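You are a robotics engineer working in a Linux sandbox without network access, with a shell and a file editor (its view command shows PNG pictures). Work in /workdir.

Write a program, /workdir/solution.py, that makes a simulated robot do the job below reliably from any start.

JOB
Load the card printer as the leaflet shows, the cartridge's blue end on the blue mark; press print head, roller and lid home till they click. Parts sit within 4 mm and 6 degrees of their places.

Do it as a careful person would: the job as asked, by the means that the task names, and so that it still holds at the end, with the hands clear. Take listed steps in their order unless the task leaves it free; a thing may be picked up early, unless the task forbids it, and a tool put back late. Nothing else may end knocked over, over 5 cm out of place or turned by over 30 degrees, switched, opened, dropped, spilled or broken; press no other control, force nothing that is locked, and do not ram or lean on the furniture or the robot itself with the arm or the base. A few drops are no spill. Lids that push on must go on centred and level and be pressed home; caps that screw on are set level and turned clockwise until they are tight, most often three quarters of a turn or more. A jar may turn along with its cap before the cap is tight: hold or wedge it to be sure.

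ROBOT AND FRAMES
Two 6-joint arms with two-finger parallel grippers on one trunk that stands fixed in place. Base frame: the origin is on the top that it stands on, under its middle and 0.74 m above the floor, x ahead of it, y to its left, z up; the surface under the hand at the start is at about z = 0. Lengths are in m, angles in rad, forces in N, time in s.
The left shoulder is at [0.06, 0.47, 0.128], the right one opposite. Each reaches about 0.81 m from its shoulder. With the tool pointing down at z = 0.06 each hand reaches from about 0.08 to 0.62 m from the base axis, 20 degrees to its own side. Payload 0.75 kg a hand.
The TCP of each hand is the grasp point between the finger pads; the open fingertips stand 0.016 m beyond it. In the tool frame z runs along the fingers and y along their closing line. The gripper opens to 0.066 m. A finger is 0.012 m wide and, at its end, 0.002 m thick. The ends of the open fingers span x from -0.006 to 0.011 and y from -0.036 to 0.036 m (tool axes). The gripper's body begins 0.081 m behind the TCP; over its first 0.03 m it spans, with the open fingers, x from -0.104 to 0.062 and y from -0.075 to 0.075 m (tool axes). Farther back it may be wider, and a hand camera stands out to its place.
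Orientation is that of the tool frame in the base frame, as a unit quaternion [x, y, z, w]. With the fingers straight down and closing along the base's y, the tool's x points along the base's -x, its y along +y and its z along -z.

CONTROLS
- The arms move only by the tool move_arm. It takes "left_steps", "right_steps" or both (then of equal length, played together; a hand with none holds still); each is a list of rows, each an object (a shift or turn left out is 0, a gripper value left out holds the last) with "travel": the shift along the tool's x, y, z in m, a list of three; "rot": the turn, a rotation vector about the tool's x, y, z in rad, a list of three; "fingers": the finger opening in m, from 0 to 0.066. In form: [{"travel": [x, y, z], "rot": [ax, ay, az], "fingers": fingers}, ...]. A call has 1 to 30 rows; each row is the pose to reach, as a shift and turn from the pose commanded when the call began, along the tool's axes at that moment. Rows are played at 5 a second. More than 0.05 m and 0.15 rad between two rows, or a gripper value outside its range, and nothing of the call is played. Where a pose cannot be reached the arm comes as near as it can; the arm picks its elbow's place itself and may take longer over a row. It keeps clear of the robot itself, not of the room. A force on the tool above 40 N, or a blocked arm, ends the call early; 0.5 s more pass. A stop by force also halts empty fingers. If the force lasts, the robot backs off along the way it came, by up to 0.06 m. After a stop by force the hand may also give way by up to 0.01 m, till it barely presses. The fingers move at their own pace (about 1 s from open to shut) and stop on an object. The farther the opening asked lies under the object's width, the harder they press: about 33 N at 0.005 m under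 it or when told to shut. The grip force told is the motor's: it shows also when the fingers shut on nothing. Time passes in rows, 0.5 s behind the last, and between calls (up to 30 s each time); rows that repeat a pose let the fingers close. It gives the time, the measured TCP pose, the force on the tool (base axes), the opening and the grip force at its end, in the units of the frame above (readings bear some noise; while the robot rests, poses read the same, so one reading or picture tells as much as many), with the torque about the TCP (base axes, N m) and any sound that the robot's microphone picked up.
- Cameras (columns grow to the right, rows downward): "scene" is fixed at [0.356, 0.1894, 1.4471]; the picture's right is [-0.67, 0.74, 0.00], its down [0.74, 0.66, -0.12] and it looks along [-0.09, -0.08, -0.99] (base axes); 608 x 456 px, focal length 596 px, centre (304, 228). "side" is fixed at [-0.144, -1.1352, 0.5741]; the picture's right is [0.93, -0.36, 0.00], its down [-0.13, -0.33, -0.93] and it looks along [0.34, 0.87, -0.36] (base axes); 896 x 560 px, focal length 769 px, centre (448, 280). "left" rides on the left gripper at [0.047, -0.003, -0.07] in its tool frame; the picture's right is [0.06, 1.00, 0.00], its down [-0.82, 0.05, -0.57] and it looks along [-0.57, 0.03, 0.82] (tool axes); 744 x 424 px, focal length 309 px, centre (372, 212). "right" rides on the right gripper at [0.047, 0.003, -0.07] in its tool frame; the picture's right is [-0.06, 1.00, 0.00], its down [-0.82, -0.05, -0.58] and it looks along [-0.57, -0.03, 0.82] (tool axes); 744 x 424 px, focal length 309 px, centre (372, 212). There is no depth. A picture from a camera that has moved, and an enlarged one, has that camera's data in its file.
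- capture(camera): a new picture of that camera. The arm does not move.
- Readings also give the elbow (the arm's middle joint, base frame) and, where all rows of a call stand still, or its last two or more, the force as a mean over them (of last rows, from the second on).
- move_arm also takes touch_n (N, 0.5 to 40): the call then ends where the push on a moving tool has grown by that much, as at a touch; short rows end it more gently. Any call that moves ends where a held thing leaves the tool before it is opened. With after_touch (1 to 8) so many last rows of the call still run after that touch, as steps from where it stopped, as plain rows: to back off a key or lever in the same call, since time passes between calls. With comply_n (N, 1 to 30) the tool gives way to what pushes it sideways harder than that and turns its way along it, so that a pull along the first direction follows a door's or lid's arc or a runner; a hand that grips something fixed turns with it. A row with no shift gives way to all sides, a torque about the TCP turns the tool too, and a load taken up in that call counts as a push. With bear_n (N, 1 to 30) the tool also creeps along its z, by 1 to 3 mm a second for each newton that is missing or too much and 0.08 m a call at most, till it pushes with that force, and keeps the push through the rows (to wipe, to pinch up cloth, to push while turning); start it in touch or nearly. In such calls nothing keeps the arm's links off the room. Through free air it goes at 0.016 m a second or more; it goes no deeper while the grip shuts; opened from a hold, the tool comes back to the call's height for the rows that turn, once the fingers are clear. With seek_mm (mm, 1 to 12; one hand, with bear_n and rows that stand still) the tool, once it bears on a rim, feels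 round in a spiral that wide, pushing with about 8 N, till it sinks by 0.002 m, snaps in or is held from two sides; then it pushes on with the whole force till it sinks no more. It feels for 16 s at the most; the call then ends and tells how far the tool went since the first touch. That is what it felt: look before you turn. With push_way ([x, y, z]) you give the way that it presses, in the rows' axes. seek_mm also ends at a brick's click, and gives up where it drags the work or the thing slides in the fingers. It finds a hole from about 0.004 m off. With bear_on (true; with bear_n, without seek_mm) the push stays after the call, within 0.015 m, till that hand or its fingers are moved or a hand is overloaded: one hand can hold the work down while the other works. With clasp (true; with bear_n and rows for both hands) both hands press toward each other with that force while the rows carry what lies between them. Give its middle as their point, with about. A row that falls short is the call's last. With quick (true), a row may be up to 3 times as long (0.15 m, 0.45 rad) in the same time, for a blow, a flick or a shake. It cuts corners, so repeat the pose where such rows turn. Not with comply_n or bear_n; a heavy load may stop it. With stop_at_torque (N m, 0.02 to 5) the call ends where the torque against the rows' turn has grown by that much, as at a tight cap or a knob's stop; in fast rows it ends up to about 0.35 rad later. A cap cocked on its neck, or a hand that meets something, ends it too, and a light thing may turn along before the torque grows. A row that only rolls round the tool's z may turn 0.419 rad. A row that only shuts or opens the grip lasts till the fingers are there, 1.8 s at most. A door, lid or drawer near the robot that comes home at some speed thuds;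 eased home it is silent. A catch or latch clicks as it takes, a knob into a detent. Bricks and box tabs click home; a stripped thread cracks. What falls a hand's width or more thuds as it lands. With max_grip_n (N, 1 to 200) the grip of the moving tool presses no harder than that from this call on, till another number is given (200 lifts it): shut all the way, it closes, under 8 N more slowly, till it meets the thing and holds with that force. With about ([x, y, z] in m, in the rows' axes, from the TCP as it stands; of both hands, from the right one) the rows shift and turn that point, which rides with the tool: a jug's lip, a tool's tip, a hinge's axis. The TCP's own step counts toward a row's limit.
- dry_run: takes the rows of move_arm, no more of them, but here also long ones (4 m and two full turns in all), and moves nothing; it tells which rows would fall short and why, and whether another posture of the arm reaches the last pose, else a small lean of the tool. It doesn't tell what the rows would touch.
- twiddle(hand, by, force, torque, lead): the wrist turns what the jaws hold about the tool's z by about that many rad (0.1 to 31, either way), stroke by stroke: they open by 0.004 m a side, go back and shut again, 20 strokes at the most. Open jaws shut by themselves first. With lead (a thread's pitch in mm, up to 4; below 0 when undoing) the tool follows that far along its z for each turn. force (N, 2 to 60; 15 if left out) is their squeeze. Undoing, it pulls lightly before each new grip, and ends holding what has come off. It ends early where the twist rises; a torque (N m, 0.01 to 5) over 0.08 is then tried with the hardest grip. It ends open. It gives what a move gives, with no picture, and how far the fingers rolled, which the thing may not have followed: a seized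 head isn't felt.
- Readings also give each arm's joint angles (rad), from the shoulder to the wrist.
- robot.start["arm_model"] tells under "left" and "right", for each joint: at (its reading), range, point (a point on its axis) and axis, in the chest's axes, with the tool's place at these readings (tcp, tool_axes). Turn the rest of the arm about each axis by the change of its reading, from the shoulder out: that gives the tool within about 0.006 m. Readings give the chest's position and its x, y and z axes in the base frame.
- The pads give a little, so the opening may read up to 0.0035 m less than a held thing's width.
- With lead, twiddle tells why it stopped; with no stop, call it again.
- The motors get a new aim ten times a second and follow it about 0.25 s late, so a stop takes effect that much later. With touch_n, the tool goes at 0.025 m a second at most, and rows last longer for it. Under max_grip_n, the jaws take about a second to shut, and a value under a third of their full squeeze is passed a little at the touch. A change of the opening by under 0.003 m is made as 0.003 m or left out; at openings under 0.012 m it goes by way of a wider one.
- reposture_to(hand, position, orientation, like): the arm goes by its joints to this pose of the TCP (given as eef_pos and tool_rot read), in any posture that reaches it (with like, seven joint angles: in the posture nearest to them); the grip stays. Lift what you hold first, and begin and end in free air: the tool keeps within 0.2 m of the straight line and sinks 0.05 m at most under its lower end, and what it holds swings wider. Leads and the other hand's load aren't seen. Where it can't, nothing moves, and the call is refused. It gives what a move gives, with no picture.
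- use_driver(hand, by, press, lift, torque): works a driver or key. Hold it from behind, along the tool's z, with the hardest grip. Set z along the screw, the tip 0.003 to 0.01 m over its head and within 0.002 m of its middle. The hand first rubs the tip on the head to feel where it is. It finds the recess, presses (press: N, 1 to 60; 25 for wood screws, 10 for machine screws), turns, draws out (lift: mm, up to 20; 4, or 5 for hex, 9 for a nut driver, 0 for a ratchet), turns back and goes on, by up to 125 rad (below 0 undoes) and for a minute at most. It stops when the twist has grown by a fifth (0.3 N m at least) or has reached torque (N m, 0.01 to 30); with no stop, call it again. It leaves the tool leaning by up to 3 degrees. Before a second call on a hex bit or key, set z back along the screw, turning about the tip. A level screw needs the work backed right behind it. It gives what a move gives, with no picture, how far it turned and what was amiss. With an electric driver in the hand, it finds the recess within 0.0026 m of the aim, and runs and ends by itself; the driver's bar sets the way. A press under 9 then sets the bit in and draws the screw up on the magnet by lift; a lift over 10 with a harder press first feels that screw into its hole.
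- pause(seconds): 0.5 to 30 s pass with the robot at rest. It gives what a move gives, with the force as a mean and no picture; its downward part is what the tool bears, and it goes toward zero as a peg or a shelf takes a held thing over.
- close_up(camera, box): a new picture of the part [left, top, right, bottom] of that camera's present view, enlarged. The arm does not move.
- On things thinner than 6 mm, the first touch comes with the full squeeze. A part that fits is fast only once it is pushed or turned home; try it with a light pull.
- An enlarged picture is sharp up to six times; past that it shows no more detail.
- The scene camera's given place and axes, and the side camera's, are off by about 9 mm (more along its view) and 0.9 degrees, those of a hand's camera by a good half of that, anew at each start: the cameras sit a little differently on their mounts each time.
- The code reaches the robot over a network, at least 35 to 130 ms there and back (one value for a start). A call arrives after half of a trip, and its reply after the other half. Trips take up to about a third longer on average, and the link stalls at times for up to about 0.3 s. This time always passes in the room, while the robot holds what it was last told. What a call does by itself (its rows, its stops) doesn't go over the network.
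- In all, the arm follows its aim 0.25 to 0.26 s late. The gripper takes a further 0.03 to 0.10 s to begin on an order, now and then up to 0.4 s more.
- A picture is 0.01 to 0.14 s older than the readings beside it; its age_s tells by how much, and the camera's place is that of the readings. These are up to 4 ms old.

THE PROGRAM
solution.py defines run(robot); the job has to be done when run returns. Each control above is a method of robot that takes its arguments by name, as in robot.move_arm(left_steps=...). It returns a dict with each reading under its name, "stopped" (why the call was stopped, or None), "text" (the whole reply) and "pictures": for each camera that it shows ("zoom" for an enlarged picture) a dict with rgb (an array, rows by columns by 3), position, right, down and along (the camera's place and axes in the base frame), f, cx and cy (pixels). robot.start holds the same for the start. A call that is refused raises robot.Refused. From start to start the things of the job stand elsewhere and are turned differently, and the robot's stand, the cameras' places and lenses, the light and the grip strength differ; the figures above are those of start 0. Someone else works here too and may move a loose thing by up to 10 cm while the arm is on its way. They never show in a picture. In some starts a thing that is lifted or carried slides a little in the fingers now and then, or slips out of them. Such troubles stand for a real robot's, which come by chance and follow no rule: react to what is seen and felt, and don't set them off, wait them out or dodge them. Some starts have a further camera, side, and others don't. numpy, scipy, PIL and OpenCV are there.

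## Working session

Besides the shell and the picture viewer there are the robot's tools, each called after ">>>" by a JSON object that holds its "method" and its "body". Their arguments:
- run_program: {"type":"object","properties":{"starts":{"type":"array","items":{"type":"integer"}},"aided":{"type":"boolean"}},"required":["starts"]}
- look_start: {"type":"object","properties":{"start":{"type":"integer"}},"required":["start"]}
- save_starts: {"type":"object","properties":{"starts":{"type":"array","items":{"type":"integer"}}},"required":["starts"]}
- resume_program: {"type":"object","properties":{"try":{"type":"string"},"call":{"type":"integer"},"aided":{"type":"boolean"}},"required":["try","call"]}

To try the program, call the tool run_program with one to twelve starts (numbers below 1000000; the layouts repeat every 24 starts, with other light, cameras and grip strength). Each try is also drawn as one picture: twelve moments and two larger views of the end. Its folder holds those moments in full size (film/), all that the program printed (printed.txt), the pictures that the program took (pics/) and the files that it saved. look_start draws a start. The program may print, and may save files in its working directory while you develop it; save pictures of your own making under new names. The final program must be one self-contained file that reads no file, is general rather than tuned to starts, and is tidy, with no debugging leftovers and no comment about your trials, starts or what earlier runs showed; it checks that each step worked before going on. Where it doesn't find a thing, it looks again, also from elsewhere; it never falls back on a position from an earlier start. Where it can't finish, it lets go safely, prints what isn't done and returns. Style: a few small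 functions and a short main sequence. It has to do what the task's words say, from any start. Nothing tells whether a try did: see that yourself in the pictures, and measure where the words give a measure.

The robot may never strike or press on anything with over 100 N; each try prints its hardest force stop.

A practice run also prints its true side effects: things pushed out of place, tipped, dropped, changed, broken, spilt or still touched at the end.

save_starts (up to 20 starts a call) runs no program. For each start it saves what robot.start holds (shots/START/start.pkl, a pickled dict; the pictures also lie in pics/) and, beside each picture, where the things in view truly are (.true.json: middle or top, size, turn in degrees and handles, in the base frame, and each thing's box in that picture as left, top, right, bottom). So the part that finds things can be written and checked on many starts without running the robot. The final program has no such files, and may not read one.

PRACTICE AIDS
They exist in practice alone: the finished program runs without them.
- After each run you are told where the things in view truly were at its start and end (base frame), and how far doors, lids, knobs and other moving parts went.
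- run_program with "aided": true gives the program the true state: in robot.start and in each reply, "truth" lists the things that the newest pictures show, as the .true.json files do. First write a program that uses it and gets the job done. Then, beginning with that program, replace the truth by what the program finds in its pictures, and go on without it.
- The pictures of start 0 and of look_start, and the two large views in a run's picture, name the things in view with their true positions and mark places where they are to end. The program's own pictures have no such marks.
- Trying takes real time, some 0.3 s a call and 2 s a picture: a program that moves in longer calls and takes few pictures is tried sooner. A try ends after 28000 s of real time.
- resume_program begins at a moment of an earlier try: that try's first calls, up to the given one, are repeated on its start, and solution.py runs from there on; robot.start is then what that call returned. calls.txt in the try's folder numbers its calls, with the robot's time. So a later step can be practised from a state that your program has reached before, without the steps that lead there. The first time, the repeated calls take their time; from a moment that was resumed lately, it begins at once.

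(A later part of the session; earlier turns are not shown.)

```bash
cd /workdir && cat src/f_look.py src/g_plan.py
```

```text
# ---------------------------------------------------------------- looking

GOOD, SURE = 0.4, {name: 0.5 for name in SHAPES} | {'printer': 0.43, 'leaflet': 0.66}
RESTING, FALLEN, HELD = spreads((20, 20, 0.2), (0.1, 0.1, 8)), spreads(7, 8), spreads((1.2, 0.4, 1.5), (0.6, 1.3, 0.6))


def camera_pose(picture):
    T = shift(*picture['position'])
    T[:3, :3] = Rotation.from_matrix(np.transpose([picture[k] for k in ('right', 'down', 'along')])).as_matrix()
    return T


def box_corners(shape):
    return corners(*shape.bounds().T / MM)


def on_table(T):
    return T[2, 3] < 0.05


def rested(name, T, level=0.):
    """Pose T after the thing has come to rest on a top at that level, in its nearest way."""
    rests = [rest @ turn(2, a) for rest, _ in RESTS[name] for a in (0, np.pi)]
    rest = max(rests, key=lambda R: R[2, :3] @ T[2, :3])
    R = T @ inv(rest)
    return shift(T[0, 3], T[1, 3], level) @ turn(2, np.arctan2(R[1, 0] - R[0, 1], R[0, 0] + R[1, 1])) @ rest


class Cell:
    """The robot, and what it knows of the things around it."""

    def __init__(self, robot):
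        self.robot, self.belief, self.lost, self.unsighted = robot, Belief(), set(SHAPES), set(SIDE)
        self.tables, self.mounts, self.clicked = collections.defaultdict(lambda: np.array([136., 148, 122])), {}, set()
        self.dropped = {}
        self.belief.put('scene camera', None, camera_pose(robot.start['pictures']['scene']), np.zeros(6))
        self.belief.loosen('scene camera', spreads((7, 7, 14), 0.9))
        for hand in SIDE:
            self.belief.add_arm(hand, read_posture(robot.start, hand), camera_pose(robot.start['pictures'][hand]))
            self.mounts[hand] = self.belief.local[hand + ' camera']
        self.arms = {hand: Arm(robot, self.belief, hand) for hand in SIDE}

    def known(self, *but):
        return [name for name in SHAPES if name in self.belief.slot and name not in but]

    def busy(self):
        return [arm for arm in self.arms.values() if arm.grasp]

    def load_of(self, hand):
        return next((name for name in self.known() if self.belief.parent[name] == hand), None)

    def picture(self, camera, around=None, radius=0.):
        """A new view with the robot itself blanked out; the scene's can be enlarged around a place."""
        if around is None:
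            shot = self.robot.capture(camera=camera)['pictures'][camera]
        else:
            whole, point = self.robot.start['pictures'][camera], apply(inv(self.belief.pose('scene camera')), around)
            size, middle = np.array(whole['rgb'].shape[1::-1]), np.array([whole['cx'], whole['cy']])
            half = size * np.clip(radius * whole['f'] / point[2] / size[1], 1 / 12, 0.45)
            middle = np.clip(middle + whole['f'] * point[:2] / point[2], half, size - half)
            shot = self.robot.close_up(camera=camera, box=[*middle - half, *middle + half])['pictures']['zoom']
        view = View(camera + ' camera', shot['rgb'], shot['f'], (shot['cx'] - 0.5, shot['cy'] - 0.5), camera_pose(shot)[2, :3],
                    table_colour(shot['rgb'], self.tables[camera]))
        self.tables[camera] = view.table
        if camera in SIDE:
            self.belief.read(camera, joint_angles(SIDE[camera], camera_pose(shot) @ inv(self.mounts[camera])))
        if camera in self.unsighted and self.arms[camera].width > 0.06:
            self.sight_fingers(camera, view)
        back = inv(self.belief.pose(view.camera))
        for hand, arm in self.arms.items():
            pieces = arm_pieces(arm.side, self.belief.readings[hand] + self.belief.offsets[hand], arm.width)
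            for piece in pieces[:4] if hand == camera else pieces:
                view.blank(apply(back @ self.belief.local[hand + ' base'], piece), int(view.f / 110) + 1)
        return view

    def sight_fingers(self, hand, view):
        """Find from the open fingers how the hand's camera truly sits."""
        M, doubt = self.belief.expect(hand, view.camera)
        guesses = [shift(z=depth * MM) @ M for depth in range(-24, 25, 4)]
        score, M, information = search(fingers_shape(self.arms[hand].width), view, guesses, 2 * doubt, behind=None)
        if score > 0.56 and self.belief.learn(hand, view.camera, M, information):
            self.unsighted.discard(hand)

    def hiders(self, name, view):
        return [(SHAPES[other], self.belief.relate(other, view.camera)[0]) for other in self.known(name, *self.lost)]

    def shown(self, name, view, M):
        """The share of a thing's edges that the view should show if it is at M."""
        if not view.shows(view.pixels(apply(M, SHAPES[name].edges[::5, :3])), True).any():
            return 0.
        return (seen_edges(SHAPES[name], view, M, self.hiders(name, view))[3].sum()
                / (seen_edges(SHAPES[name], view, M, (), True)[3].sum() + 1))

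    def sight(self, name, view):
        """Look for a thing where it is thought to be, and learn from what is seen."""
        shape, (M, doubt) = SHAPES[name], self.belief.expect(name, view.camera)
        doubt = 3 * doubt + np.diag(spreads(0.7, 0.3) ** 2)
        score, M, information = search(shape, view, guesses_around(shape, M, doubt), doubt, self.hiders(name, view),
                                       'table' if on_table(self.belief.pose(name)) else None)
        blur = 8 if name == 'leaflet' else 2 if view.camera == 'scene camera' else 1
        return score > (SURE[name] if name in self.lost else GOOD) and self.belief.learn(name, view.camera, M, information, blur)

    def hold(self, name, arm, local):
        arm.hold = local
        self.belief.put(name, arm.hand, local, np.zeros(6))
        self.belief.loosen(name, HELD, inv(local) @ PAD)

    def sight_load(self, name, arm, view):
        """See how a part sits in the fingers; it is taken to have slid or swung only where that fits clearly better."""
        shape, part = SHAPES[name], inv(PAD) @ arm.hold
        pads = self.belief.relate(arm.hand, view.camera)[0] @ PAD
        down = MM * unit((self.belief.pose(arm.hand) @ PAD)[2, :3] * [-1, 0, -1])
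        if name in SMALL:
            explained = overlap(shape, view, pads @ part, KEY_TINTS[name])
            mm = max(range(17), key=lambda mm: explained(pads @ shift(*mm * down) @ part) - 0.02 * (mm != 0) - 0.005 * mm)
            return self.hold(name, arm, PAD @ shift(*mm * down) @ part)

        def slip(M):
            return untwist(inv(pads) @ M @ inv(part)) * [1, 0, 1, 0, 1, 0]

        guesses = [pads @ shift(*mm * down) @ turn(1, degrees * DEG) @ part
                   for mm in range(-8, 17, 4) for degrees in range(-36, 37, 6)]
        doubt = adjoint(inv(part)) * HELD ** 2 @ adjoint(inv(part)).T
        score, M, information = search(shape, view, guesses, doubt, (), None, lambda M: -0.01 * abs(slip(M) / spreads(2, 1.1)).sum())
        if score > GOOD:
            self.hold(name, arm, PAD @ twist(slip(M) * (norm(slip(M) / HELD) > 2.5)) @ part)
            self.belief.learn(name, view.camera, M, information)

    def spots(self, name, view):
        """Places on the table where the view has most of a thing's key colour, and the place where it was last."""
        C, size = self.belief.pose(view.camera), SHAPES[name].bounds()[1]
        if KEY_COLOUR[name] is None:
            return np.array(list(itertools.product((0.35, 0.55), (-0.12, 0.12), [0.])))
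        grid = np.stack(np.meshgrid(np.arange(0, 0.76, 0.003), np.arange(-0.63, 0.63, 0.003), [0.]), -1)[:, :, 0]
        uv = view.pixels(apply(inv(C), grid + [0, 0, size[2] / 2]))
        clear = copy.copy(view)
        clear.free = view.free.copy()
        for shape, M in self.hiders(name, view) + [(None, inv(C))]:
            clear.blank(apply(M, POLE if shape is None else box_corners(shape)), 1)
        amount = view.colours[[TINT[colour] for colour in KEY_COLOUR[name]]].max(0)[view.at(uv)] * clear.shows(uv)
        amount = cv2.GaussianBlur(amount, (0, 0), size[0] / 0.006)
        peaks = np.argwhere((amount == cv2.dilate(amount, np.ones((15, 15)))) & (amount > 0.1))
        spots = [grid[i, j] for i, j in sorted(peaks, key=lambda p: -amount[tuple(p)])[:3]]
        if name in self.known():
            last = self.belief.pose(name)
            middle = np.r_[apply(last, SHAPES[name].bounds().mean(0))[:2], 0 if on_table(last) else (FLOOR + 4) * MM]
            spots += [middle] if all(norm(middle - spot) > 0.01 for spot in spots) else []
        return spots

    def match(self, name, view, spot):
        """How well a thing that rests near this spot matches the view at best, and its pose for that."""
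        shape, back, found = SHAPES[name], inv(self.belief.pose(view.camera)), []
        far = 70 if KEY_COLOUR[name] is None else 400 * shape.bounds()[1, 0] + (25 if spot[2] else 6)
        sigma = spreads((far, far, 4), (6, 6, 8) if spot[2] else (1, 1, 8))
        for rest, rarity in RESTS[name]:
            centred = shift(*-apply(rest, shape.bounds().mean(0))[:2]) @ rest
            angles = range(-30, 31, 10) if name == 'leaflet' else range(0, 360, 10)
            guesses = [back @ shift(*spot) @ turn(2, a * DEG) @ centred for a in angles]
            axes = np.kron(np.eye(2), rest[:3, :3])
            score, M, _ = search(shape, view, guesses, axes.T * sigma ** 2 @ axes, self.hiders(name, view),
                                 None if spot[2] or name == 'leaflet' else 'table')
            T = inv(back) @ M
            found.append(((score - rarity) * min(1, 0.3 + self.shown(name, view, M)), T if spot[2] else rested(name, T)))
        return max(found, key=lambda item: item[0])

    def taken(self, name, T):
        """Whether another thing already stands where this one would be."""
        middle = apply(T, SHAPES[name].bounds().mean(0))
        return any((np.diff(np.vstack([SHAPES[other].bounds(), apply(inv(self.belief.pose(other)), middle)])[[0, 2, 1]],
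                            axis=0) > 0).all() for other in self.known(name, *self.lost))

    def discover(self, names, view):
        """Look for lost things anywhere in the view; the best match has the first claim on a place."""
        found = []
        for name in names:
            for spot in self.spots(name, view):
                enlarge = view.camera == 'scene camera' and KEY_COLOUR[name]
                close = self.picture('scene', spot, 0.06 + SHAPES[name].bounds().max()) if enlarge else view
                found.append((*self.match(name, close, spot), name, close, spot[2] > 0))
        for score, T, name, close, raised in sorted(found, key=lambda item: -item[0]):
            if score > SURE[name] and name in self.lost and (raised or not self.taken(name, T)):
                self.belief.put(name, None, T, FALLEN / 2 if raised else RESTING)
                self.lost.discard(name)
                if not self.sight(name, close):
                    self.lost.add(name)

    def check_on(self, name, view):
        """Whether a thing is seen where it is thought to be; it is lost if it should show clearly and doesn't."""
        share = self.shown(name, view, self.belief.relate(name, view.camera)[0])
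        if share > (0.1 if name == 'printer' else 0.25) and self.sight(name, view):
            self.lost.discard(name)
            return True
        if share > 0.7 and self.belief.parent[name] is None:
            self.lost.add(name)
        return False

    def look(self, camera, *wanted):
        """Take a picture, check on all things in it and search it for the wanted ones. Gives those that were seen."""
        view, load = self.picture(camera), self.load_of(camera)
        if load:
            self.sight_load(load, self.arms[camera], view)
        astray = [name for name in self.known() if name in self.lost.intersection(wanted, SEATS) and on_table(self.belief.pose(name))]
        seen = {name for name in self.known(*astray, *map(self.load_of, SIDE)) if self.check_on(name, view)}
        missing = self.lost.intersection(wanted)
        for group in (['printer'], ['leaflet'], SEATS):
            self.discover([name for name in group if name in missing], view)
        return (seen | missing) - self.lost
# ---------------------------------------------------------------- planning

Grasp = collections.namedtuple('Grasp', 'part hand tool thickness opening cost skews')
Move = collections.namedtuple('Move', 'grasp pick goal last')
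Seat = collections.namedtuple('Seat', 'holder pose depth grip clicks')

# The parts in the leaflet's order: what takes each, where, how deep it goes in, the grip it bears, whether it clicks.
SEATS = {
    'head': Seat('printer', shift(0, HEAD_Y * MM, FLOOR * MM) @ turn(2, 90 * DEG), 7.2 * MM, 200, True),
    'roller': Seat('printer', shift(0, ROLLER_Y * MM, FLOOR * MM) @ turn(2, 90 * DEG), 7.2 * MM, 200, True),
    'cartridge': Seat('printer', shift(0, HEAD_Y * MM, FLOOR * MM), 11.4 * MM, 200, False),
    'lid': Seat('printer', shift(0, BAY * MM, 98.5 * MM), 6.5 * MM, 200, True),
    'hopper': Seat('printer', shift(0, TRAY_Y * MM, 60.3 * MM), 11.7 * MM, 22, False),
    'pack': Seat('hopper', shift(z=3 * MM), 53 * MM, 20, False),
    'weight': Seat('hopper', shift(z=33 * MM), 23 * MM, 200, False),
}

# Where each can be held: the axis that the pads close along, their place and the thickness there (mm), and a cost.
CLOSING = {'x': turn(2, 90 * DEG) @ DOWN, 'y': DOWN, 'z': turn(0, -90 * DEG) @ DOWN}
HANDLES = {
    'head': [('x', (0, 0, 17), 12, 0), ('x', (0, 0, 22), 12, 0.4), ('y', (0, 0, 23.5), 28, 0.2), ('y', (0, 0, 27), 28, 0.7),
             ('z', (0, 0, 14.5), 29, 0.2), ('z', (0, 27, 7.1), 14.2, 0.8), ('y', (0, 0, 4.5), 60, 1.5), ('x', (0, 20, 4.5), 24, 1)],
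    'roller': [('x', (0, 0, 30), 12, 0), ('x', (0, 0, 35), 12, 0.3), ('y', (0, 0, 31), 28, 0), ('y', (0, 0, 35), 28, 0.15),
               ('y', (0, 0, 39), 28, 0.4), ('x', (0, 29, 17), 20, 1.2), ('x', (0, 31, 8), 20, 1.5)],
    'cartridge': [('y', (0, 0, 49), 12, 0), ('x', (0, 0, 49), 34, 0), ('y', (0, 0, 54), 12, 0.3), ('x', (0, 0, 54), 34, 0.3),
                  ('x', (36.5, 0, 6), 3, 1.5), ('z', (34, 45, 20.5), 41, 2)],
    'lid': [('x', (0, 0, 40), 12, 0), ('x', (0, 0, 45), 12, 0.3)],
    'hopper': [('y', (0, 45.5, 39), 3, 0), ('y', (10, 45.5, 44), 3, 0.5), ('x', (29.5, 31, 44), 3, 1), ('z', (21, 0, 1.5), 3, 1),
               ('x', (0, 35, 12), 62, 2.5)],
    'pack': [('x', (0, 0, 17), 54, 0), ('x', (0, 28, 16), 54, 1), ('z', (16, 0, 15), 30, 0.7), ('z', (15, 30, 15), 30, 1)],
    'weight': [('x', (0, 0, 19), 12, 0), ('y', (0, 0, 19), 36, 0), ('x', (0, 8, 24), 12, 0.4), ('y', (0, 0, 24), 36, 0.3),
               ('y', (0, 0, 29), 36, 0.7), ('x', (0, 32, 5), 52, 1), ('z', (18, 0, 5), 10, 1), ('z', (0, 33, 5), 10, 1.2)],
}
LIFT, BACK = 0.065, shift(z=-0.06)
# In a tight place the hand may come in askew; the part then swings into line with the pads as they close.
SKEWS = [(PAD @ turn(0, roll * DEG) @ turn(2, spin * DEG) @ shift(z=-abs(roll) / 6 * MM) @ inv(PAD), abs(roll) / 6 + abs(spin) / 12)
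         for roll in (0, -12, 12) for spin in (0, -20, 20)]
EASE = np.array([0.2, 0.2, 0.6, 0.3, 0.3, 0.3])
TABLE = MM * np.array([[(-2000, -2000, -500), (2000, 2000, 0)]])
FIXTURES = MM * np.array([[(750, -2000, 0), (2000, 2000, 2000)], [(-120, -50, 0), (48, 50, 450)]]
                         + [[(60 - z.real, y - z.imag, 0), (60 + z.real, y + z.imag, 86)]
                            for y in (-470, 470) for z in 124 * np.exp(1j * DEG * np.arange(9, 90, 9))])
BULK = {name: shape.boxes for name, shape in SHAPES.items()} | {'leaflet': MM * np.array([[(-153, -213, -200), (153, 213, 3)]])}


def cloud(piece, pitch):
    """Points all through a piece of eight corners."""
    points = piece.reshape(2, 2, 2, 3)
    for axis in range(3):
        a, b = np.moveaxis(points, axis, 0)
        points = np.linspace(a, b, 2 + int(norm(b - a, axis=-1).max() / pitch), axis=axis)
    return points.reshape(-1, 3)


@functools.cache
def hand_cloud(mm, load=None, pitch=0.008):
    """Points of the fingers, the hand, the forearm and a load, each group with the clearance that it should have."""
    return [(np.vstack([cloud(piece, pitch) for piece in finger_pieces(mm * MM)]), 0.008),
            (np.vstack([cloud(piece, 0.02) for piece in HAND]), 0.018), (cloud(LIMBS[2][1], 0.035), 0.03),
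            (cloud(box_corners(SHAPES[load]), 0.02) if load else np.zeros((0, 3)), 0.012)]


def distances(obstacles, points, far=0.06):
    least = np.full(len(points), far)
    for back, boxes in obstacles:
        p = apply(back, points)
        k = np.flatnonzero(((p > boxes.min((0, 1)) - far) & (p < boxes.max((0, 1)) + far)).all(1))
        least[k] = np.minimum(least[k], np.maximum(boxes[:, :1] - p[k], p[k] - boxes[:, 1:]).max(2).min(0))
    return least


def obstacles_but(cell, *names):
    return [(EYE, FIXTURES)] + [(inv(cell.belief.pose(name)), BULK[name]) for name in cell.known(*names)]


def clearance(cell, obstacles, hand, q, width, load=None):
    """How much room the arm has at a posture: 1 is enough, 0 is a touch."""
    belief = cell.belief
    frames = [belief.local[hand + ' base'] @ F for F in links(SIDE[hand], q + belief.offsets[hand])]
    places = frames[-1], frames[-1], frames[2], frames[-1] @ belief.local.get(load, EYE)
    own = [(inv(frames[i]), piece[None, [0, -1]]) for i, piece in LIMBS[:2]]
    return min(distances(obstacles + own * (F is not frames[2]), apply(F, points)).min(initial=1) / wanted
               for F, (points, wanted) in zip(places, hand_cloud(round(width / MM), load)))


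def seat_poses(name):
    """The cartridge has its blue end on the blue mark; the other parts go in either way round."""
    return [SEATS[name].pose @ turn(2, a) for a in ((0,) if name == 'cartridge' else (0, np.pi))]


@functools.cache
def grasps_of(name):
    """All ways to take a part by a handle without touching the rest of it. Each part is the same turned half round."""
    grasps = {}
    for axis, (x, y, z), thickness, cost in HANDLES[name]:
        opening = min(round(OPEN / MM), thickness + 18)
        margin = min(2.5, (opening - thickness) / 2)

        def clear(T, *widths):
            return all(distances([(T, BULK[name])], points, 0.003).min() > (margin - 0.6) * MM
                       for mm in widths for points, _ in hand_cloud(mm, None, 0.004)[:2])

        for side, tilt, flip in itertools.product({y, -y} if x else {y}, range(0, 360, 10), (0, np.pi)):
            tool = shift(x * MM, side * MM, z * MM) @ CLOSING[axis] @ turn(1, tilt * DEG) @ turn(2, flip) @ inv(PAD)
            if clear(tool, opening, (opening + thickness) / 2 + margin, thickness + 2 * margin):
                skews = [extra if clear(tool @ skew, opening) else np.inf for skew, extra in SKEWS]
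                for T, hand in itertools.product((tool, turn(2, np.pi) @ tool), SIDE):
                    grasps[(hand, *T.round(5).flat)] = Grasp(name, hand, T, thickness * MM, opening * MM, cost, skews)
    return list(grasps.values())


def stops(T):
    """The tool's poses at a grasp, lifted from it, and drawn back from it."""
    return T, shift(z=LIFT) @ T, T @ BACK


def room_to_work(cell, obstacles, grasp, T):
    """The least clearance while a hand comes to tool pose T, grips and lifts."""
    return min(clearance(cell, obstacles, grasp.hand, cell.belief.posture(grasp.hand, V), width)
               for V, width in zip((T, *stops(T)), (grasp.thickness, grasp.opening, grasp.thickness, grasp.opening)))


def lean(T):
    return np.arccos(-T[..., 2, 2].clip(-1, 1))


def strain(cell, hand, T, opening, leeway=0.):
    """The cost of working at each tool pose in T, for being near the joints' limits or the table, or leaning."""
    cost, k = np.full(len(T), np.inf), np.flatnonzero(lean(T) < (75 + 100 * leeway) * DEG)
    body, tips = ((T[k, 2, :3] @ np.vstack(pieces).T).min(1) + T[k, 2, 3] + 0.1 * leeway
                  for pieces in (HAND, finger_pieces(opening)))
    k, body = k[(body > 0.008) & (tips > 0.001)], body[(body > 0.008) & (tips > 0.001)]
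    q = cell.belief.posture(hand, np.array(stops(T[k])))
    margin = np.minimum(q - LOWEST, HIGHEST - q) / EASE
    cost[k] = ((1 - margin).clip(0) ** 2).sum(2).T @ [1.5, 0.5, 0.5] + lean(T[k]) ** 2 + 3 * (1 - body / 0.02).clip(0) ** 2
    cost[k[margin.min((0, 2)) < -2 * leeway]] = np.inf
    return cost


def free_spots(cell, name, rests):
    """Poses on the table at which a part can be put down, and a cost for how cramped, far off or unsteady each is."""
    grid = np.array(list(itertools.product(np.arange(0.13, 0.54, 0.04), np.arange(-0.48, 0.49, 0.04), [0.])))
    room = distances(obstacles_but(cell, name), grid + [0, 0, 0.01], 0.25) - norm(SHAPES[name].bounds()[1, :2])
    cost = 0.01 / room.clip(0.001, 0.1) + 0.4 * norm(grid - cell.belief.pose(name)[:3, 3], axis=1)
    chosen = []
    for k in np.argsort(-room):
        if room[k] > 0.02 and all(norm(grid[k] - grid[j]) > 0.05 for j in chosen):
            chosen.append(k)
    spots = [(shift(*grid[k]) @ turn(2, a * DEG) @ rest, cost[k] + 30 * rarity)
             for k in chosen for a in range(0, 360, 30) for rest, rarity in rests]
    return [pose for pose, _ in spots], np.array([cost for _, cost in spots])


def resting_place(cell, hand, name, opening):
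    """Where the part in this hand is best put down; at worst it goes down as it hangs."""
    local, obstacles = cell.belief.local[name], obstacles_but(cell, name)
    spots, cost = free_spots(cell, name, RESTS[name] + [(lying(name, twist(untwist(DOWN @ local) * [0, 0, 0, 1, 1, 1])), 0.2)])
    tools = spots @ inv(local)
    cost += strain(cell, hand, tools, opening) + 1.5 * norm(tools[:, :3, 3] - cell.belief.pose(hand)[:3, 3], axis=1)
    for k in np.argsort(cost)[:np.isfinite(cost).sum()]:
        if all(clearance(cell, obstacles, hand, cell.belief.posture(hand, T), opening) > 0.6 for T in stops(tools[k])):
            return spots[k]
    raise Hopeless(f'there is no room for the {name}')


def teetering(name):
    """Poses on an edge from which a part drops upright when it is let go."""
    size = SHAPES[name].bounds()[1]
    return [(lying(name, turn(axis, share * np.arctan2(size[1 - axis], 0.4 * size[2]))), share / 10)
            for axis in (0, 1) for share in (0.35, 0.65)]


def cheapest_moves(cost, final):
    """The cheapest chain of (pose, grasp) for picks and placings, from a first pose to one with a final cost.

    Also gives for each first pose and grasp the cost of the best chain that begins so.
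    """
    n, to_go, before = len(SKEWS), final, None
    while not np.array_equal(to_go, before):
        placed = (cost[n:] + to_go[n:, None]).min(0) + 1.5
        before, to_go = to_go, np.minimum(final, (cost + placed).min(1))
    chain, pose = [], to_go[:n].argmin()
    while to_go[pose] < final[pose]:
        grasp = (cost[pose] + placed).argmin()
        chain += [(pose, grasp), (pose := n + (cost[n:, grasp] + to_go[n:]).argmin(), grasp)]
    return chain, cost[:n] + placed


def plan(cell, name, failures):
    """How to take a part, and where to put it next: its seat, or a spot from which that can be reached."""
    here, grasps, obstacles, n = cell.belief.pose(name), grasps_of(name), obstacles_but(cell, name), len(SKEWS)
    seats = [cell.belief.pose(SEATS[name].holder) @ pose for pose in seat_poses(name)]
    spots, spot_costs = free_spots(cell, name, [rest for rest in RESTS[name] if rest[1] <= STEADY * (here[2, 2] < 0.9)])
    edges, edge_costs = free_spots(cell, name, teetering(name) if name in cell.dropped and here[2, 2] < 0.9 else [])
    poses, ends = np.array([here] * n + seats + spots + edges), n + np.arange(len(seats))
    final = np.float32([np.inf] * n + [0] * len(seats) + [np.inf] * len(spots) + [7] * len(edges))

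    def tools(grasp):
        T = poses @ grasp.tool
        T[:n] @= np.array([skew for skew, _ in SKEWS])
        return T

    def costs(grasp):
        T = tools(grasp)
        blame = sum(blame for failed, blame in failures if failed.hand == grasp.hand and near(failed.tool, grasp.tool, 3, 15))
        cost = strain(cell, grasp.hand, T, grasp.opening) + grasp.cost / 2 + blame
        cost[ends] = 2 * cost[ends] + (lean(T[ends]) / (32 * DEG)) ** 4
        return np.float32(cost + np.r_[grasp.skews, [0] * len(seats), spot_costs, edge_costs])

    cost, checked = np.array([costs(grasp) for grasp in grasps]).T, set()
    while True:
        chain, totals = cheapest_moves(cost, final)
        if checked.issuperset(chain):
            break
        firsts = [divmod(k, len(grasps)) for k in np.argsort(totals, axis=None)[:12 + len(checked)] if totals.flat[k] < np.inf]
        for pose, k in set(chain + firsts) - checked:
            room = room_to_work(cell, obstacles, grasps[k], tools(grasps[k])[pose])
            cost[pose, k] += 3 * max(0, 1 - room) ** 2 if room > 0.25 else np.inf
            checked.add((pose, k))
    if not chain:
        raise Hopeless(f'no hand can move the {name}')
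    (start, k), (goal, _) = chain[:2]
    return Move(grasps[k], grasps[k].tool @ SKEWS[start][0], poses[goal], goal in ends)


def travel(cell, arm, T):
    """Take the tool to T, over and round all that is in the way."""
    belief, hand, load = cell.belief, arm.hand, cell.load_of(arm.hand)
    obstacles, shoulder = obstacles_but(cell, load) + [(EYE, TABLE)], np.array([0.06, 0.47 * arm.side])

    def raised(q, height, reach):
        V = belief.tool(hand, q)
        out = V[:2, 3] - shoulder
        V[:3, 3] = *(shoulder + unit(out) * np.clip(norm(out), 0.2, reach)), max(V[2, 3], height)
        return belief.posture(hand, V).clip(LOWEST, HIGHEST)

    def risk(path):
        postures = [q for a, b in zip(path, path[1:]) for q in strides(arm.side, a, b, 0.03)]
        return sum(0.02 + max(0, 1.8 - clearance(cell, obstacles, hand, q, arm.width, load)) ** 3 for q in postures)

    a, b = arm.goal, belief.posture(hand, T).clip(LOWEST, HIGHEST)
    levels = ((0.13, 0.6), (0.19, 0.56), (0.25, 0.5), (0.3, 0.42), (0.3, 0.3))
    path = min([[a, b]] + [[a, raised(a, *level), raised(b, *level), b] for level in levels], key=risk)
    arm.follow([q for q in path[1:] for _ in range(2)])


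def park(cell, *arms):
    for arm in arms:
        T = shift(0.22, 0.5 * arm.side, 0.28) @ DOWN
        if norm(gap(cell.belief.tool(arm.hand, arm.goal), T)[:3]) > 0.03:
            travel(cell, arm, T)
```

```bash
cd /workdir && cat src/h_task.py wrap.py
```

```text
# ---------------------------------------------------------------- the job

# Where the left hand looks around from (the right one mirrors it): x, y, heading and lean.
LOOKOUTS = [(0.2, 0.25, -30, 10), (0.25, 0.12, -70, 5), (0.3, 0.42, 0, 0), (0.2, 0.5, -90, 0), (0.42, 0.33, -90, 5),
            (0.36, 0.25, -170, 0), (0.3, 0.25, 80, 0)]


def use(cell, hand):
    """The arm of that hand, with the other one out of its way."""
    park(cell, cell.arms['left' if hand == 'right' else 'right'])
    return cell.arms[hand]


def look_around(cell, lookouts, *wanted):
    for hand, side in SIDE.items():
        for x, y, heading, tilt in lookouts:
            travel(cell, use(cell, hand), shift(x, y * side, 0.27) @ turn(2, heading * side * DEG) @ turn(1, -tilt * DEG) @ DOWN)
            cell.look(hand, *wanted)


def find(cell, *wanted):
    """Search from one place after another till none of these things is lost."""
    if cell.lost.intersection(wanted):
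        park(cell, *cell.arms.values())
        cell.look('scene', *SHAPES)
    for lookout in LOOKOUTS:
        if cell.lost.intersection(wanted):
            look_around(cell, [lookout], *wanted)
    return cell.lost.isdisjoint(wanted)


def seat_near(cell, name, T):
    """The part's pose in its holder when it is seated, whichever way round is nearer to pose T."""
    return min(seat_poses(name), key=lambda S: norm(gap(cell.belief.pose(SEATS[name].holder) @ S, T)))


def seated(cell, name):
    """Whether the part is known to sit in its place; if so, it is from then on kept as a part of its holder."""
    belief, seat = cell.belief, SEATS[name]
    if name in cell.lost or seat.clicks and name not in cell.clicked:
        return False
    M, doubt = belief.expect(name, seat.holder)
    off = abs(gap(seat_near(cell, name, belief.pose(name)), M)) + np.sqrt(np.diag(doubt))
    if (off > spreads((4, 4, 3.5), 4.5)).any():
        return False
    belief.put(name, seat.holder, M, spreads(0.8, 0.8))
    return True


def fallen(cell, name):
    """Note that a part is somewhere under where it was last thought to be."""
    T, obstacles = cell.belief.pose(name), obstacles_but(cell, name) + [(EYE, TABLE)]
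    points = apply(T, cloud(box_corners(SHAPES[name]) * [0.85, 0.85, 1], 0.005))
    T = shift(z=-next(h for h in itertools.count(0, 0.002) if distances(obstacles, points - [0, 0, h]).min() < 0)) @ T
    cell.belief.put(name, None, *((rested(name, T), RESTING) if on_table(T) else (T, FALLEN)))
    cell.lost.add(name)


def reach_for(cell, name, failures):
    """Bring a hand over a part, till it is seen where the plan has it."""
    for _ in range(5):
        if not find(cell, 'printer', name):
            raise Hopeless('nowhere to be seen: ' + ', '.join(cell.lost.intersection(['printer', name])))
        planned, move = cell.belief.pose(name), plan(cell, name, failures)
        arm = use(cell, move.grasp.hand)
        arm.grip(OPEN)
        if move.last:
            travel(cell, arm, shift(z=LIFT) @ move.goal @ move.grasp.tool)
            cell.look(arm.hand)
        travel(cell, arm, planned @ move.pick @ BACK)
        cell.belief.loosen(name, spreads((3, 3, 0.7), (0.3, 0.3, 2)), inv(planned) @ shift(*planned[:3, 3]))
        if name not in cell.look(arm.hand, name):
            cell.lost.add(name)
            failures.append((move.grasp, 0.3))
        elif near(planned, cell.belief.pose(name), 12, 8):
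            return arm, move
    raise Trouble(f'the {name} is not where it was seen')


def pick_up(cell, arm, name, move):
    belief, grasp, arm.grasp = cell.belief, move.grasp, move.grasp
    arm.grip(grasp.opening)
    arm.line(belief.pose(name) @ move.pick @ shift(z=-0.025))
    if name not in cell.look(arm.hand):
        raise Trouble(f'the {name} has gone', 0.3)
    T = belief.pose(name) @ move.pick
    arm.settle(T, 1.5 * MM, T @ shift(z=-0.028))
    miss = untwist(inv(belief.pose(arm.hand) @ PAD) @ T @ PAD)
    if norm(miss[:3]) > 5 * MM:
        raise Trouble(f'the fingers do not get round the {name}')
    arm.grip(0., max_grip_n=SEATS[name].grip)
    if not arm.holds(grasp.thickness):
        raise Trouble(f'the fingers missed the {name}')
    cell.hold(name, arm, PAD @ twist(miss * [1, 0, 1, 0, 1, 0]) @ inv(PAD) @ inv(grasp.tool))
    cell.clicked.discard(name)
    arm.line(shift(z=LIFT) @ T)


class Carry:
    """A part in a hand, on its way to a pose in its holder (None: on the table)."""

    def __init__(self, cell, arm, holder, goal):
        self.cell, self.arm, self.holder, self.goal = cell, arm, holder, goal
        self.belief, self.grasp, self.name, self.aside = cell.belief, arm.grasp, arm.grasp.part, EYE

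    def tool(self, height):
        return shift(z=height) @ self.aside @ self.belief.pose(self.holder) @ self.goal @ inv(self.belief.local[self.name])

    def off(self):
        return gap(self.aside @ self.belief.pose(self.holder) @ self.goal, self.belief.pose(self.name))

    def check(self):
        """See that the part is still held, how it sits, and that the hand can put it down like that."""
        cell, arm = self.cell, self.arm
        if not arm.holds(self.grasp.thickness):
            raise Trouble(f'the {self.name} has slipped out', SLIP)
        cell.look(arm.hand)
        if norm(untwist(self.belief.local[self.name] @ self.grasp.tool)[3:]) > 5 * DEG:
            T = self.tool(0)
            room = clearance(cell, obstacles_but(cell, self.name), arm.hand, self.belief.posture(arm.hand, T), arm.width)
            if room < 0 or np.isinf(strain(cell, arm.hand, T[None], arm.width, 0.1)[0]):
                raise Trouble(f'the {self.name} has turned in the fingers', 0.5)

    def arrive(self, height):
        self.check()
        travel(self.cell, self.arm, self.tool(max(LIFT, height + 0.01)))
        self.check()
        self.arm.line(self.tool(height))
        self.check()

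    def let_go(self, pose, sigma):
        self.arm.follow([self.arm.q] * 2, free=False)
        self.arm.grip(self.grasp.opening)
        self.belief.put(self.name, self.holder, pose, sigma)
        self.arm.line(self.belief.pose(self.arm.hand) @ BACK)
        self.arm.grasp = None

    def set_down(self):
        """Lower the part till the table holds the hand back, let go, and see how it has come to rest."""
        self.arrive(16 * MM)
        for height in np.arange(6, -15, -4) * MM:
            self.arm.line(self.tool(height), 3 * MM, free=False)
            if self.off()[2] > height + (3.5 if height > 0 else 2) * MM:
                break
        self.let_go(rested(self.name, self.belief.pose(self.name)), spreads((2, 2, 0.2), (0.1, 0.1, 3)))
        self.cell.lost |= {self.name}.intersection(SMALL)
        self.cell.look(self.arm.hand, self.name)

    def line_up(self, height):
        for _ in range(3):
            self.arm.settle(self.tool(height), 0.8 * MM, self.tool(height + 8 * MM))
            self.check()
            off = self.off()
            if abs(off[2] - height) < 2 * MM and norm(off[:2]) < 1.2 * MM and norm(off[3:]) < 1.5 * DEG:
                break

    def askew(self):
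        return norm(self.off()[3:5]) > 3.5 * DEG

    def sinks_to(self, height):
        """Lower the part, feeling round where it catches. If it tips, the next try aims away from its high side."""
        for radius in (0, 2 * MM, 3.5 * MM):
            T = self.tool(height - MM)
            if radius:
                circle = [shift(radius * np.cos(a), radius * np.sin(a)) @ T for a in np.arange(9) * np.pi / 4]
                self.arm.follow([self.belief.posture(self.arm.hand, V) for V in circle + [T]], free=False)
            else:
                self.arm.line(T, 3 * MM, free=False)
            if self.arm.clicked:
                return True
            self.check()
            if self.askew():
                self.aside = shift(*1.5 * MM * unit(np.cross(self.off()[3:], [0, 0, 1]))) @ self.aside
                return False
            if self.off()[2] < height + 3 * MM:
                return True
        return False

    def press(self):
        """Push down harder and harder till it clicks, or the robot stops the push."""
        with contextlib.suppress(Trouble):
            for force in (8, 14, 20, 25, 30, 35, 40):
                if not self.arm.clicked:
                    T = self.tool(self.off()[2] - MM)
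                    self.arm.follow([self.belief.posture(self.arm.hand, T)] * 3, force, free=False)
        return self.arm.clicked

    def goes_in(self, seat):
        self.line_up(seat.depth + 4 * MM)
        if seat.clicks:
            self.sinks_to(0)
            return self.arm.clicked or not self.askew() and self.press()
        return self.sinks_to(max(0, seat.depth - 12 * MM)) and (seat.depth < 12 * MM or self.sinks_to(0))

    def insert(self):
        seat, self.arm.clicked = SEATS[self.name], False
        self.arrive(seat.depth + 0.012)
        for _ in range(3):
            if self.goes_in(seat):
                break
            self.arm.line(self.tool(seat.depth + 0.012))
            self.check()
        else:
            raise Trouble(f'the {self.name} does not go in')
        if seat.clicks:
            self.cell.clicked.add(self.name)
        self.let_go(self.goal, spreads(0.6, 0.6) if seat.clicks else spreads(1.5, 2))
        if self.name not in self.cell.look(self.arm.hand) and not seat.clicks:
            fallen(self.cell, self.name)


def recover(cell, arm):
    """Get the hand empty and clear, and its part back on the table if it is still held."""
    grasp, name = arm.grasp, arm.grasp.part
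    arm.follow([arm.q] * 8, free=False)
    if cell.load_of(arm.hand) and arm.holds(grasp.thickness):
        arm.line(shift(z=LIFT) @ cell.belief.pose(arm.hand))
        return Carry(cell, arm, None, resting_place(cell, arm.hand, name, grasp.opening)).set_down()
    if cell.load_of(arm.hand):
        fallen(cell, name)
    cell.lost.add(name)
    arm.grip(max(grasp.opening, arm.width))
    if cell.belief.pose(arm.hand)[2, 3] < 0.2:
        arm.line(cell.belief.pose(arm.hand) @ BACK)
    arm.grasp = None


def load(cell, name):
    """Move a part, and move it again, till it is seen in its place."""
    failures = []
    for _ in range(25):
        try:
            for arm in cell.busy():
                recover(cell, arm)
            if seated(cell, name):
                return
            arm, move = reach_for(cell, name, failures)
            if seated(cell, name):
                return
            pick_up(cell, arm, name, move)
            if move.last:
                Carry(cell, arm, SEATS[name].holder, seat_near(cell, name, move.goal)).insert()
            else:
                Carry(cell, arm, None, move.goal).set_down()
        except Trouble as trouble:
            failures += [(arm.grasp, trouble.blame) for arm in cell.busy()]
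    raise Hopeless(f'the {name} does not go into its place')


def survey(cell):
    for hand in SIDE:
        cell.picture(hand)
    park(cell, *cell.arms.values())
    cell.look('scene', *SHAPES)
    look_around(cell, LOOKOUTS[:2], *SHAPES)
    find(cell, *SHAPES)


def withdraw(cell):
    """Put down what is still held, and take both hands away."""
    for _ in range(3):
        with contextlib.suppress(Trouble, Hopeless, cell.robot.Refused):
            for arm in cell.busy():
                recover(cell, arm)
            return park(cell, *cell.arms.values())


def run(robot):
    cell, to_load = Cell(robot), list(SEATS)
    try:
        survey(cell)
        while to_load:
            load(cell, to_load[0])
            to_load.pop(0)
    except (Trouble, Hopeless, robot.Refused) as reason:
        print(f'Not loaded: {", ".join(to_load)} ({reason}).')
    withdraw(cell)
"""Dev wrapper: runs core.run with logging. Writes trace.txt and overlays oNNN.jpg in the run folder."""
from dev import *
import core, traceback, re
from t3 import err
class Rec:
    def __init__(s,r): s.r=r; s.start=r.start; s.Refused=r.Refused; s.n=0; s.all={}; s.truth={}; s.wasfree={}; s.cen={}; s.t=0; s.take(r.start)
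    def take(s,a):
        s.fresh=truth([t for t in a.get('truth',[]) or [] if t['name'] in NAME])
        for n,T in s.fresh.items():
            c=np.array(next(t["centre"] for t in a["truth"] if NAME.get(t["name"])==n)); d=norm(c-s.cen.get(n,c)); s.cen[n]=c
            if d>.004 and C and n in C.belief.parent and C.belief.parent[n] not in SIDE and s.wasfree.get(n): log('  MOVED',n,f'{d*1e3:.0f} mm')
            s.wasfree[n]=not(C and C.belief.parent.get(n) in SIDE)
        s.truth.update(s.fresh); s.raw={NAME.get(t['name']):t for t in a.get('truth',[]) or []}
        s.all.update(s.raw)
    def __getattr__(s,n):
        def f(**k):
            a=getattr(s.r,n)(**k); s.n+=1; s.take(a); s.t=a.get('time',s.t)
            if n=='move_arm':
                extra=[l for l in a['text'].split('\n') if not re.match(r'(left_|right_|time:|chest|\w+ joints allow|stops so far|stopped in)',l) and l.strip()]
                if extra or a['stopped']: log('  TEXT',(a['stopped'] or '')[:95],extra)
            return a
        return f
F=None; R=None; C=None; K=[0]; SC=[]
def log(*a): print(f'[{R.n}]',*a,file=F,flush=True)
def fm(x,d=1): return '('+' '.join(f'{v:.{d}f}' for v in x)+')'
def wrapf(o,n,after=None,before=None):
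    f=getattr(o,n)
    def g(*a,**k):
        if before: before(*a,**k)
        try: r=f(*a,**k)
        except Trouble as e:
            if not getattr(e,'said',0): log('TROUBLE in',n,':',e); e.said=1
            raise
        if after: after(r,*a,**k)
        return r
    setattr(o,n,g)
def a_pic(v,c,*a,**k):
    global C; C=c
    if not hasattr(c,'first'): c.first=v
def b_look(c,*a,**k):
    if hasattr(c,'first'): del c.first
    SC.clear()
def a_search(r,shape,*a,**k): a_search.last=r[0]
def a_sight(r,c,n,v): SC.append(f'{n[:3]}{"" if r else "!"}{a_search.last*100:.0f}/{getattr(c.belief,"surprise",0):.0f}')
def a_match(r,c,n,v,s): SC.append(f'?{n[:3]}{r[0]*100:.0f}')
def a_look(seen,c,cam,*w,**k):
    v=c.first; im=cv2.resize((255*(v.rgb/255.)**.7*(.75+.25*v.free[...,None])).astype(np.uint8),None,fx=1,fy=1)
    for n in c.known(*c.lost): draw(n,v,c.belief.relate(n,v.camera)[0],im,1,(255,0,255) if n in seen else (255,255,0),c.hiders(n,v))
    K[0]+=1; cv2.imwrite(f'o{K[0]:03d}.jpg',im[...,::-1],[1,88]); o=''
    ld=cam in SIDE and c.load_of(cam)
    if ld:
        S=SEATS[ld]; e=min((gap(c.belief.pose(S.holder)@S.pose@turn(2,a),c.belief.pose(ld)) for a in (0,np.pi)),key=lambda e:norm(e[3:]))*U
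        h=c.belief.parent[ld]; o=' inhand '+fm(untwist(inv(PAD)@c.belief.local[ld]@MV[0].grasp.tool@PAD)*U)+(' off '+fm(e) if norm(e[:2])<20 else '')
        if ld in R.raw and S.holder in R.truth and norm(e[:2])<20:
            t=R.raw[ld]; H=R.truth[S.holder]; H=shift(*H[:3,3]) if S.holder=='printer' else H
            o+=' true '+fm((np.array(t['centre'])-apply(H@S.pose,np.array([0,0,t['size'][2]/2])))*1e3,0)+f' {t["yaw"]:.0f} {t["tilt"]}'
    if ld and ld in R.raw:
        t=R.raw[ld]; T=c.belief.pose(ld); o+=' ERR '+fm((np.array(t['centre'])-apply(T,np.array([0,0,t['size'][2]/2])))*1e3,0)+f' tilt {t["tilt"]}/{np.arccos(min(1,T[2,2]))/DEG:.0f}'
    for n in w:
        if n in seen and n in R.raw and n in SEATS and len(w)==1:
            t=R.raw[n]; T=c.belief.pose(n); o+=' err '+fm((np.array(t['centre'])-apply(T,np.array([0,0,t['size'][2]/2])))*1e3,0)+f' tilt {t["tilt"]}/{np.arccos(np.clip(T[2,2],-1,1))/DEG:.0f}'
    log(f' look{K[0]}',cam,' '.join(SC),o)
MV=[None]
def a_plan(m,c,n,f):
    MV[0]=m; log('PLAN',n,m.grasp.hand,f'{m.grasp.thickness*1e3:.0f}','SKEW'*(not np.allclose(m.pick,m.grasp.tool)),f'lean {lean(c.belief.pose(n)@m.pick)/DEG:.0f}>{lean(m.goal@m.grasp.tool)/DEG:.0f}',fm(c.belief.pose(n)[:2,3],2),'>','seat' if m.last else fm(m.goal[:2,3],2),f't={R.t}')
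def a_settle(r,a,T,*x,**k): log('  settle',fm(gap(T,a.belief.pose(a.hand))*U),f'{R.n-a.n0} calls')
def b_settle(a,*x,**k): a.n0=R.n
def a_grip(r,a,o,**k): log(f'  grip {o*1e3:.0f} -> {a.width*1e3:.1f} {a.reply[a.hand+"_grip_force"]}N')
def a_follow(r,a,P,push=0.,free=True,**k):
    if not free: log(f'  touch push {push} lag',fm(gap(a.belief.tool(a.hand,a.goal),a.belief.pose(a.hand))*U),'F',fm(a.reply.get(a.hand+'_mean force',a.reply[a.hand+'_wrist_force']),0))
wrapf(Cell,'picture',a_pic); wrapf(Cell,'look',a_look,b_look); wrapf(core,'search',a_search); wrapf(Cell,'sight',a_sight); wrapf(Cell,'match',a_match)
wrapf(core,'plan',a_plan); wrapf(Arm,'settle',a_settle,b_settle); wrapf(Arm,'grip',a_grip); wrapf(Arm,'follow',a_follow)
for n in ('reach_for','pick_up','find','recover','fallen'):
    wrapf(core,n,None,(lambda n:lambda *a,**k:log(n.upper()))(n) if n in('pick_up','recover','fallen') else None)
for n in ('insert','set_down','line_up','sinks_to','press','let_go','check','arrive'):
    wrapf(Carry,n,(lambda n:lambda r,c,*a,**k:log(' ',n,'->',r,'off',fm(c.off()*U)))(n) if n in('sinks_to','press','line_up') else None,(lambda n:lambda *a,**k:log(n.upper()))(n) if n in('insert','set_down','let_go') else None)
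def a_fing(r,c,h,v): SC.append(f'FING{a_search.last*100:.0f}'+('' if h not in c.unsighted else '!'))
wrapf(Cell,'sight_fingers',a_fing)
def a_seated(r,c,n):
    if r: log('SEATED',n,f't={R.t}')
wrapf(core,'seated',a_seated)
HELD=[]
def b_load(c,n,arm,v):
    HELD.append(dict(name=n,k=K[0]+1,cam=v.camera,rgb=v.rgb,up=v.up,f=v.f,centre=v.centre,table=v.table,free=v.free,M=c.belief.relate(n,v.camera)[0],local=c.belief.local[n],true=R.raw.get(n),pose=c.belief.pose(n),tool=MV[0].grasp.tool))
def a_load(r,c,n,arm,v): SC.append(f'H:{n[:3]}'+('' if n in SMALL else f'{a_search.last*100:.0f}/{getattr(c.belief,"surprise",0):.0f}'))
wrapf(Cell,'sight_load',a_load,b_load)
# ---- discovery data
SEEN=[]
def packview(v): return dict(cam=v.camera,png=cv2.imencode('.png',v.rgb)[1],f=v.f,centre=v.centre,up=v.up,table=v.table,free=cv2.imencode('.png',v.free)[1])
def a_match2(r,c,n,v,spot):
    if MV[0] is None: return
    SEEN.append(dict(name=n,call=R.n,k=K[0]+1,view=packview(v),C=c.belief.pose(v.camera),spot=spot,poses={m:c.belief.pose(m) for m in c.known()},lost=set(c.lost),score=r[0],T=r[1],true=R.all.get(n),fresh=n in R.raw,printer=R.all.get('printer')))
wrapf(Cell,'match',a_match2)
# ---- injected drops
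import random
INJ=dict(left=None,done=collections.Counter()); CFG=json.load(open('/workdir/inject.json')) if os.path.exists('/workdir/inject.json') else {}
def b_carry(c,*a,**k):
    last=c.holder is not None; p=CFG.get(c.name,CFG.get('p',0))*(1 if last else CFG.get('table',.3))
    INJ['on']=INJ['done'][c.name]<CFG.get('max',1) and random.random()<p
    INJ['at']=random.uniform(*CFG.get('range',(.15,1)))
wrapf(Carry,'arrive',None,b_carry)
ofollow=Arm.follow; otravel=core.travel
def travel2(cell,arm,T):
    n=cell.load_of(arm.hand)
    if not(n and INJ.get('on')): return otravel(cell,arm,T)
    INJ['on']=False; INJ['done'][n]+=1; got=[]
    Arm.follow=lambda a,P,**k: got.extend(P)
    try: otravel(cell,arm,T)
    finally: Arm.follow=ofollow
    P=[arm.goal]
    for q in got: P+=strides(arm.side,P[-1],q,.03)
    k=max(1,int(INJ['at']*(len(P)-1))); arm.follow(P[1:k+1])
    log('INJECT',n,f'{k}/{len(P)}',fm(cell.belief.pose(n)[:3,3]-np.r_[cell.belief.pose('printer')[:2,3],0],3))
    with contextlib.suppress(Trouble): arm.follow((P[k+1:k+3]+[P[min(k+2,len(P)-1)]]*3)[:3],fingers=min(OPEN,arm.width+.012))
    arm.play([arm.aim]*3); arm.grip(0.)
    raise Trouble('injected: the held thing left the tool',SLIP)
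core.travel=travel2
def a_fallen(r,c,n):
    R.capture(camera='scene'); t=R.raw.get(n); log('  fell',n,'thought',fm(c.belief.pose(n)[:3,3],3),'true',t and (t['centre'],t['yaw'],t['tilt']),'printer',fm(c.belief.pose('printer')[:2,3],3))
wrapf(core,'fallen',a_fallen)
oload=core.load
def load2(cell,name):
    try: oload(cell,name)
    except Hopeless as e:
        log('HOPELESS',e); print('HOPELESS',e)
        if not CFG.get('go on'): raise
        for arm in cell.busy(): core.recover(cell,arm)
core.load=load2
def dump(cell,name):
    r=cell.robot; cell.robot=None; first=cell.__dict__.pop('first',None); tb=cell.tables; cell.tables=dict(tb)
    for a in cell.arms.values(): a.robot=None; a.reply={k:v for k,v in getattr(a,'reply',{}).items() if k!='pictures'}
    sc=r.start['pictures']['scene']
    pickle.dump((cell,name,{**sc,'rgb':np.zeros(sc['rgb'].shape,bool)[...,:1]},R.all),open(f'state_{R.n}.pkl','wb'))
    cell.robot=r; cell.tables=tb
    for a in cell.arms.values(): a.robot=r
    log('STATE')
wrapf(core,'reach_for',None,lambda cell,name,f:dump(cell,name))
wrapf(core,'recover',None,lambda cell,arm:dump(cell,arm.grasp.part))
def restore(path,robot=None):
    cell,name,sc,truths=pickle.load(open(path,'rb')); cell.robot=robot; cell.tables=collections.defaultdict(lambda:np.array([136.,148,122]),cell.tables)
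    for a in cell.arms.values(): a.robot=robot
    if robot: robot.start={**robot.start,'pictures':{'scene':sc}}; robot.all={**truths,**robot.all}
    return cell,name
def resumed():
    global C
    cell,name=restore('/workdir/runs/%s/state_%d.pkl'%tuple(CFG['resume']),R); C=cell; R.n=CFG['resume'][1]
    MV[0]=next((Move(a.grasp,a.grasp.tool,EYE,False) for a in cell.busy()),0)
    if CFG.get('probe'): return __import__(CFG['probe']).probe(cell,R,log)
    for n in list(SEATS)[list(SEATS).index(name):][:CFG.get('parts',1)]: core.load(cell,n)
    core.withdraw(cell)
def run(robot):
    random.seed(int(robot.start['left_eef_pos'][0]*1e4)+CFG.get('seed',0))
    global F,R
    F=open('trace.txt','w'); R=Rec(robot); t=time.time()
    try: resumed() if CFG.get('resume') else core.run(R)
    except Exception: log(traceback.format_exc()); print(traceback.format_exc()[-600:])
    R.capture(camera='scene')
    pickle.dump(SEEN,open('seen.pkl','wb'))
    if CFG.get('held'): pickle.dump(HELD,open('held.pkl','wb'))
    log(f'END real {time.time()-t:.0f}s')
    for n,t in R.all.items(): log('  truth',n,t['centre'],t['yaw'],t['tilt'])
```

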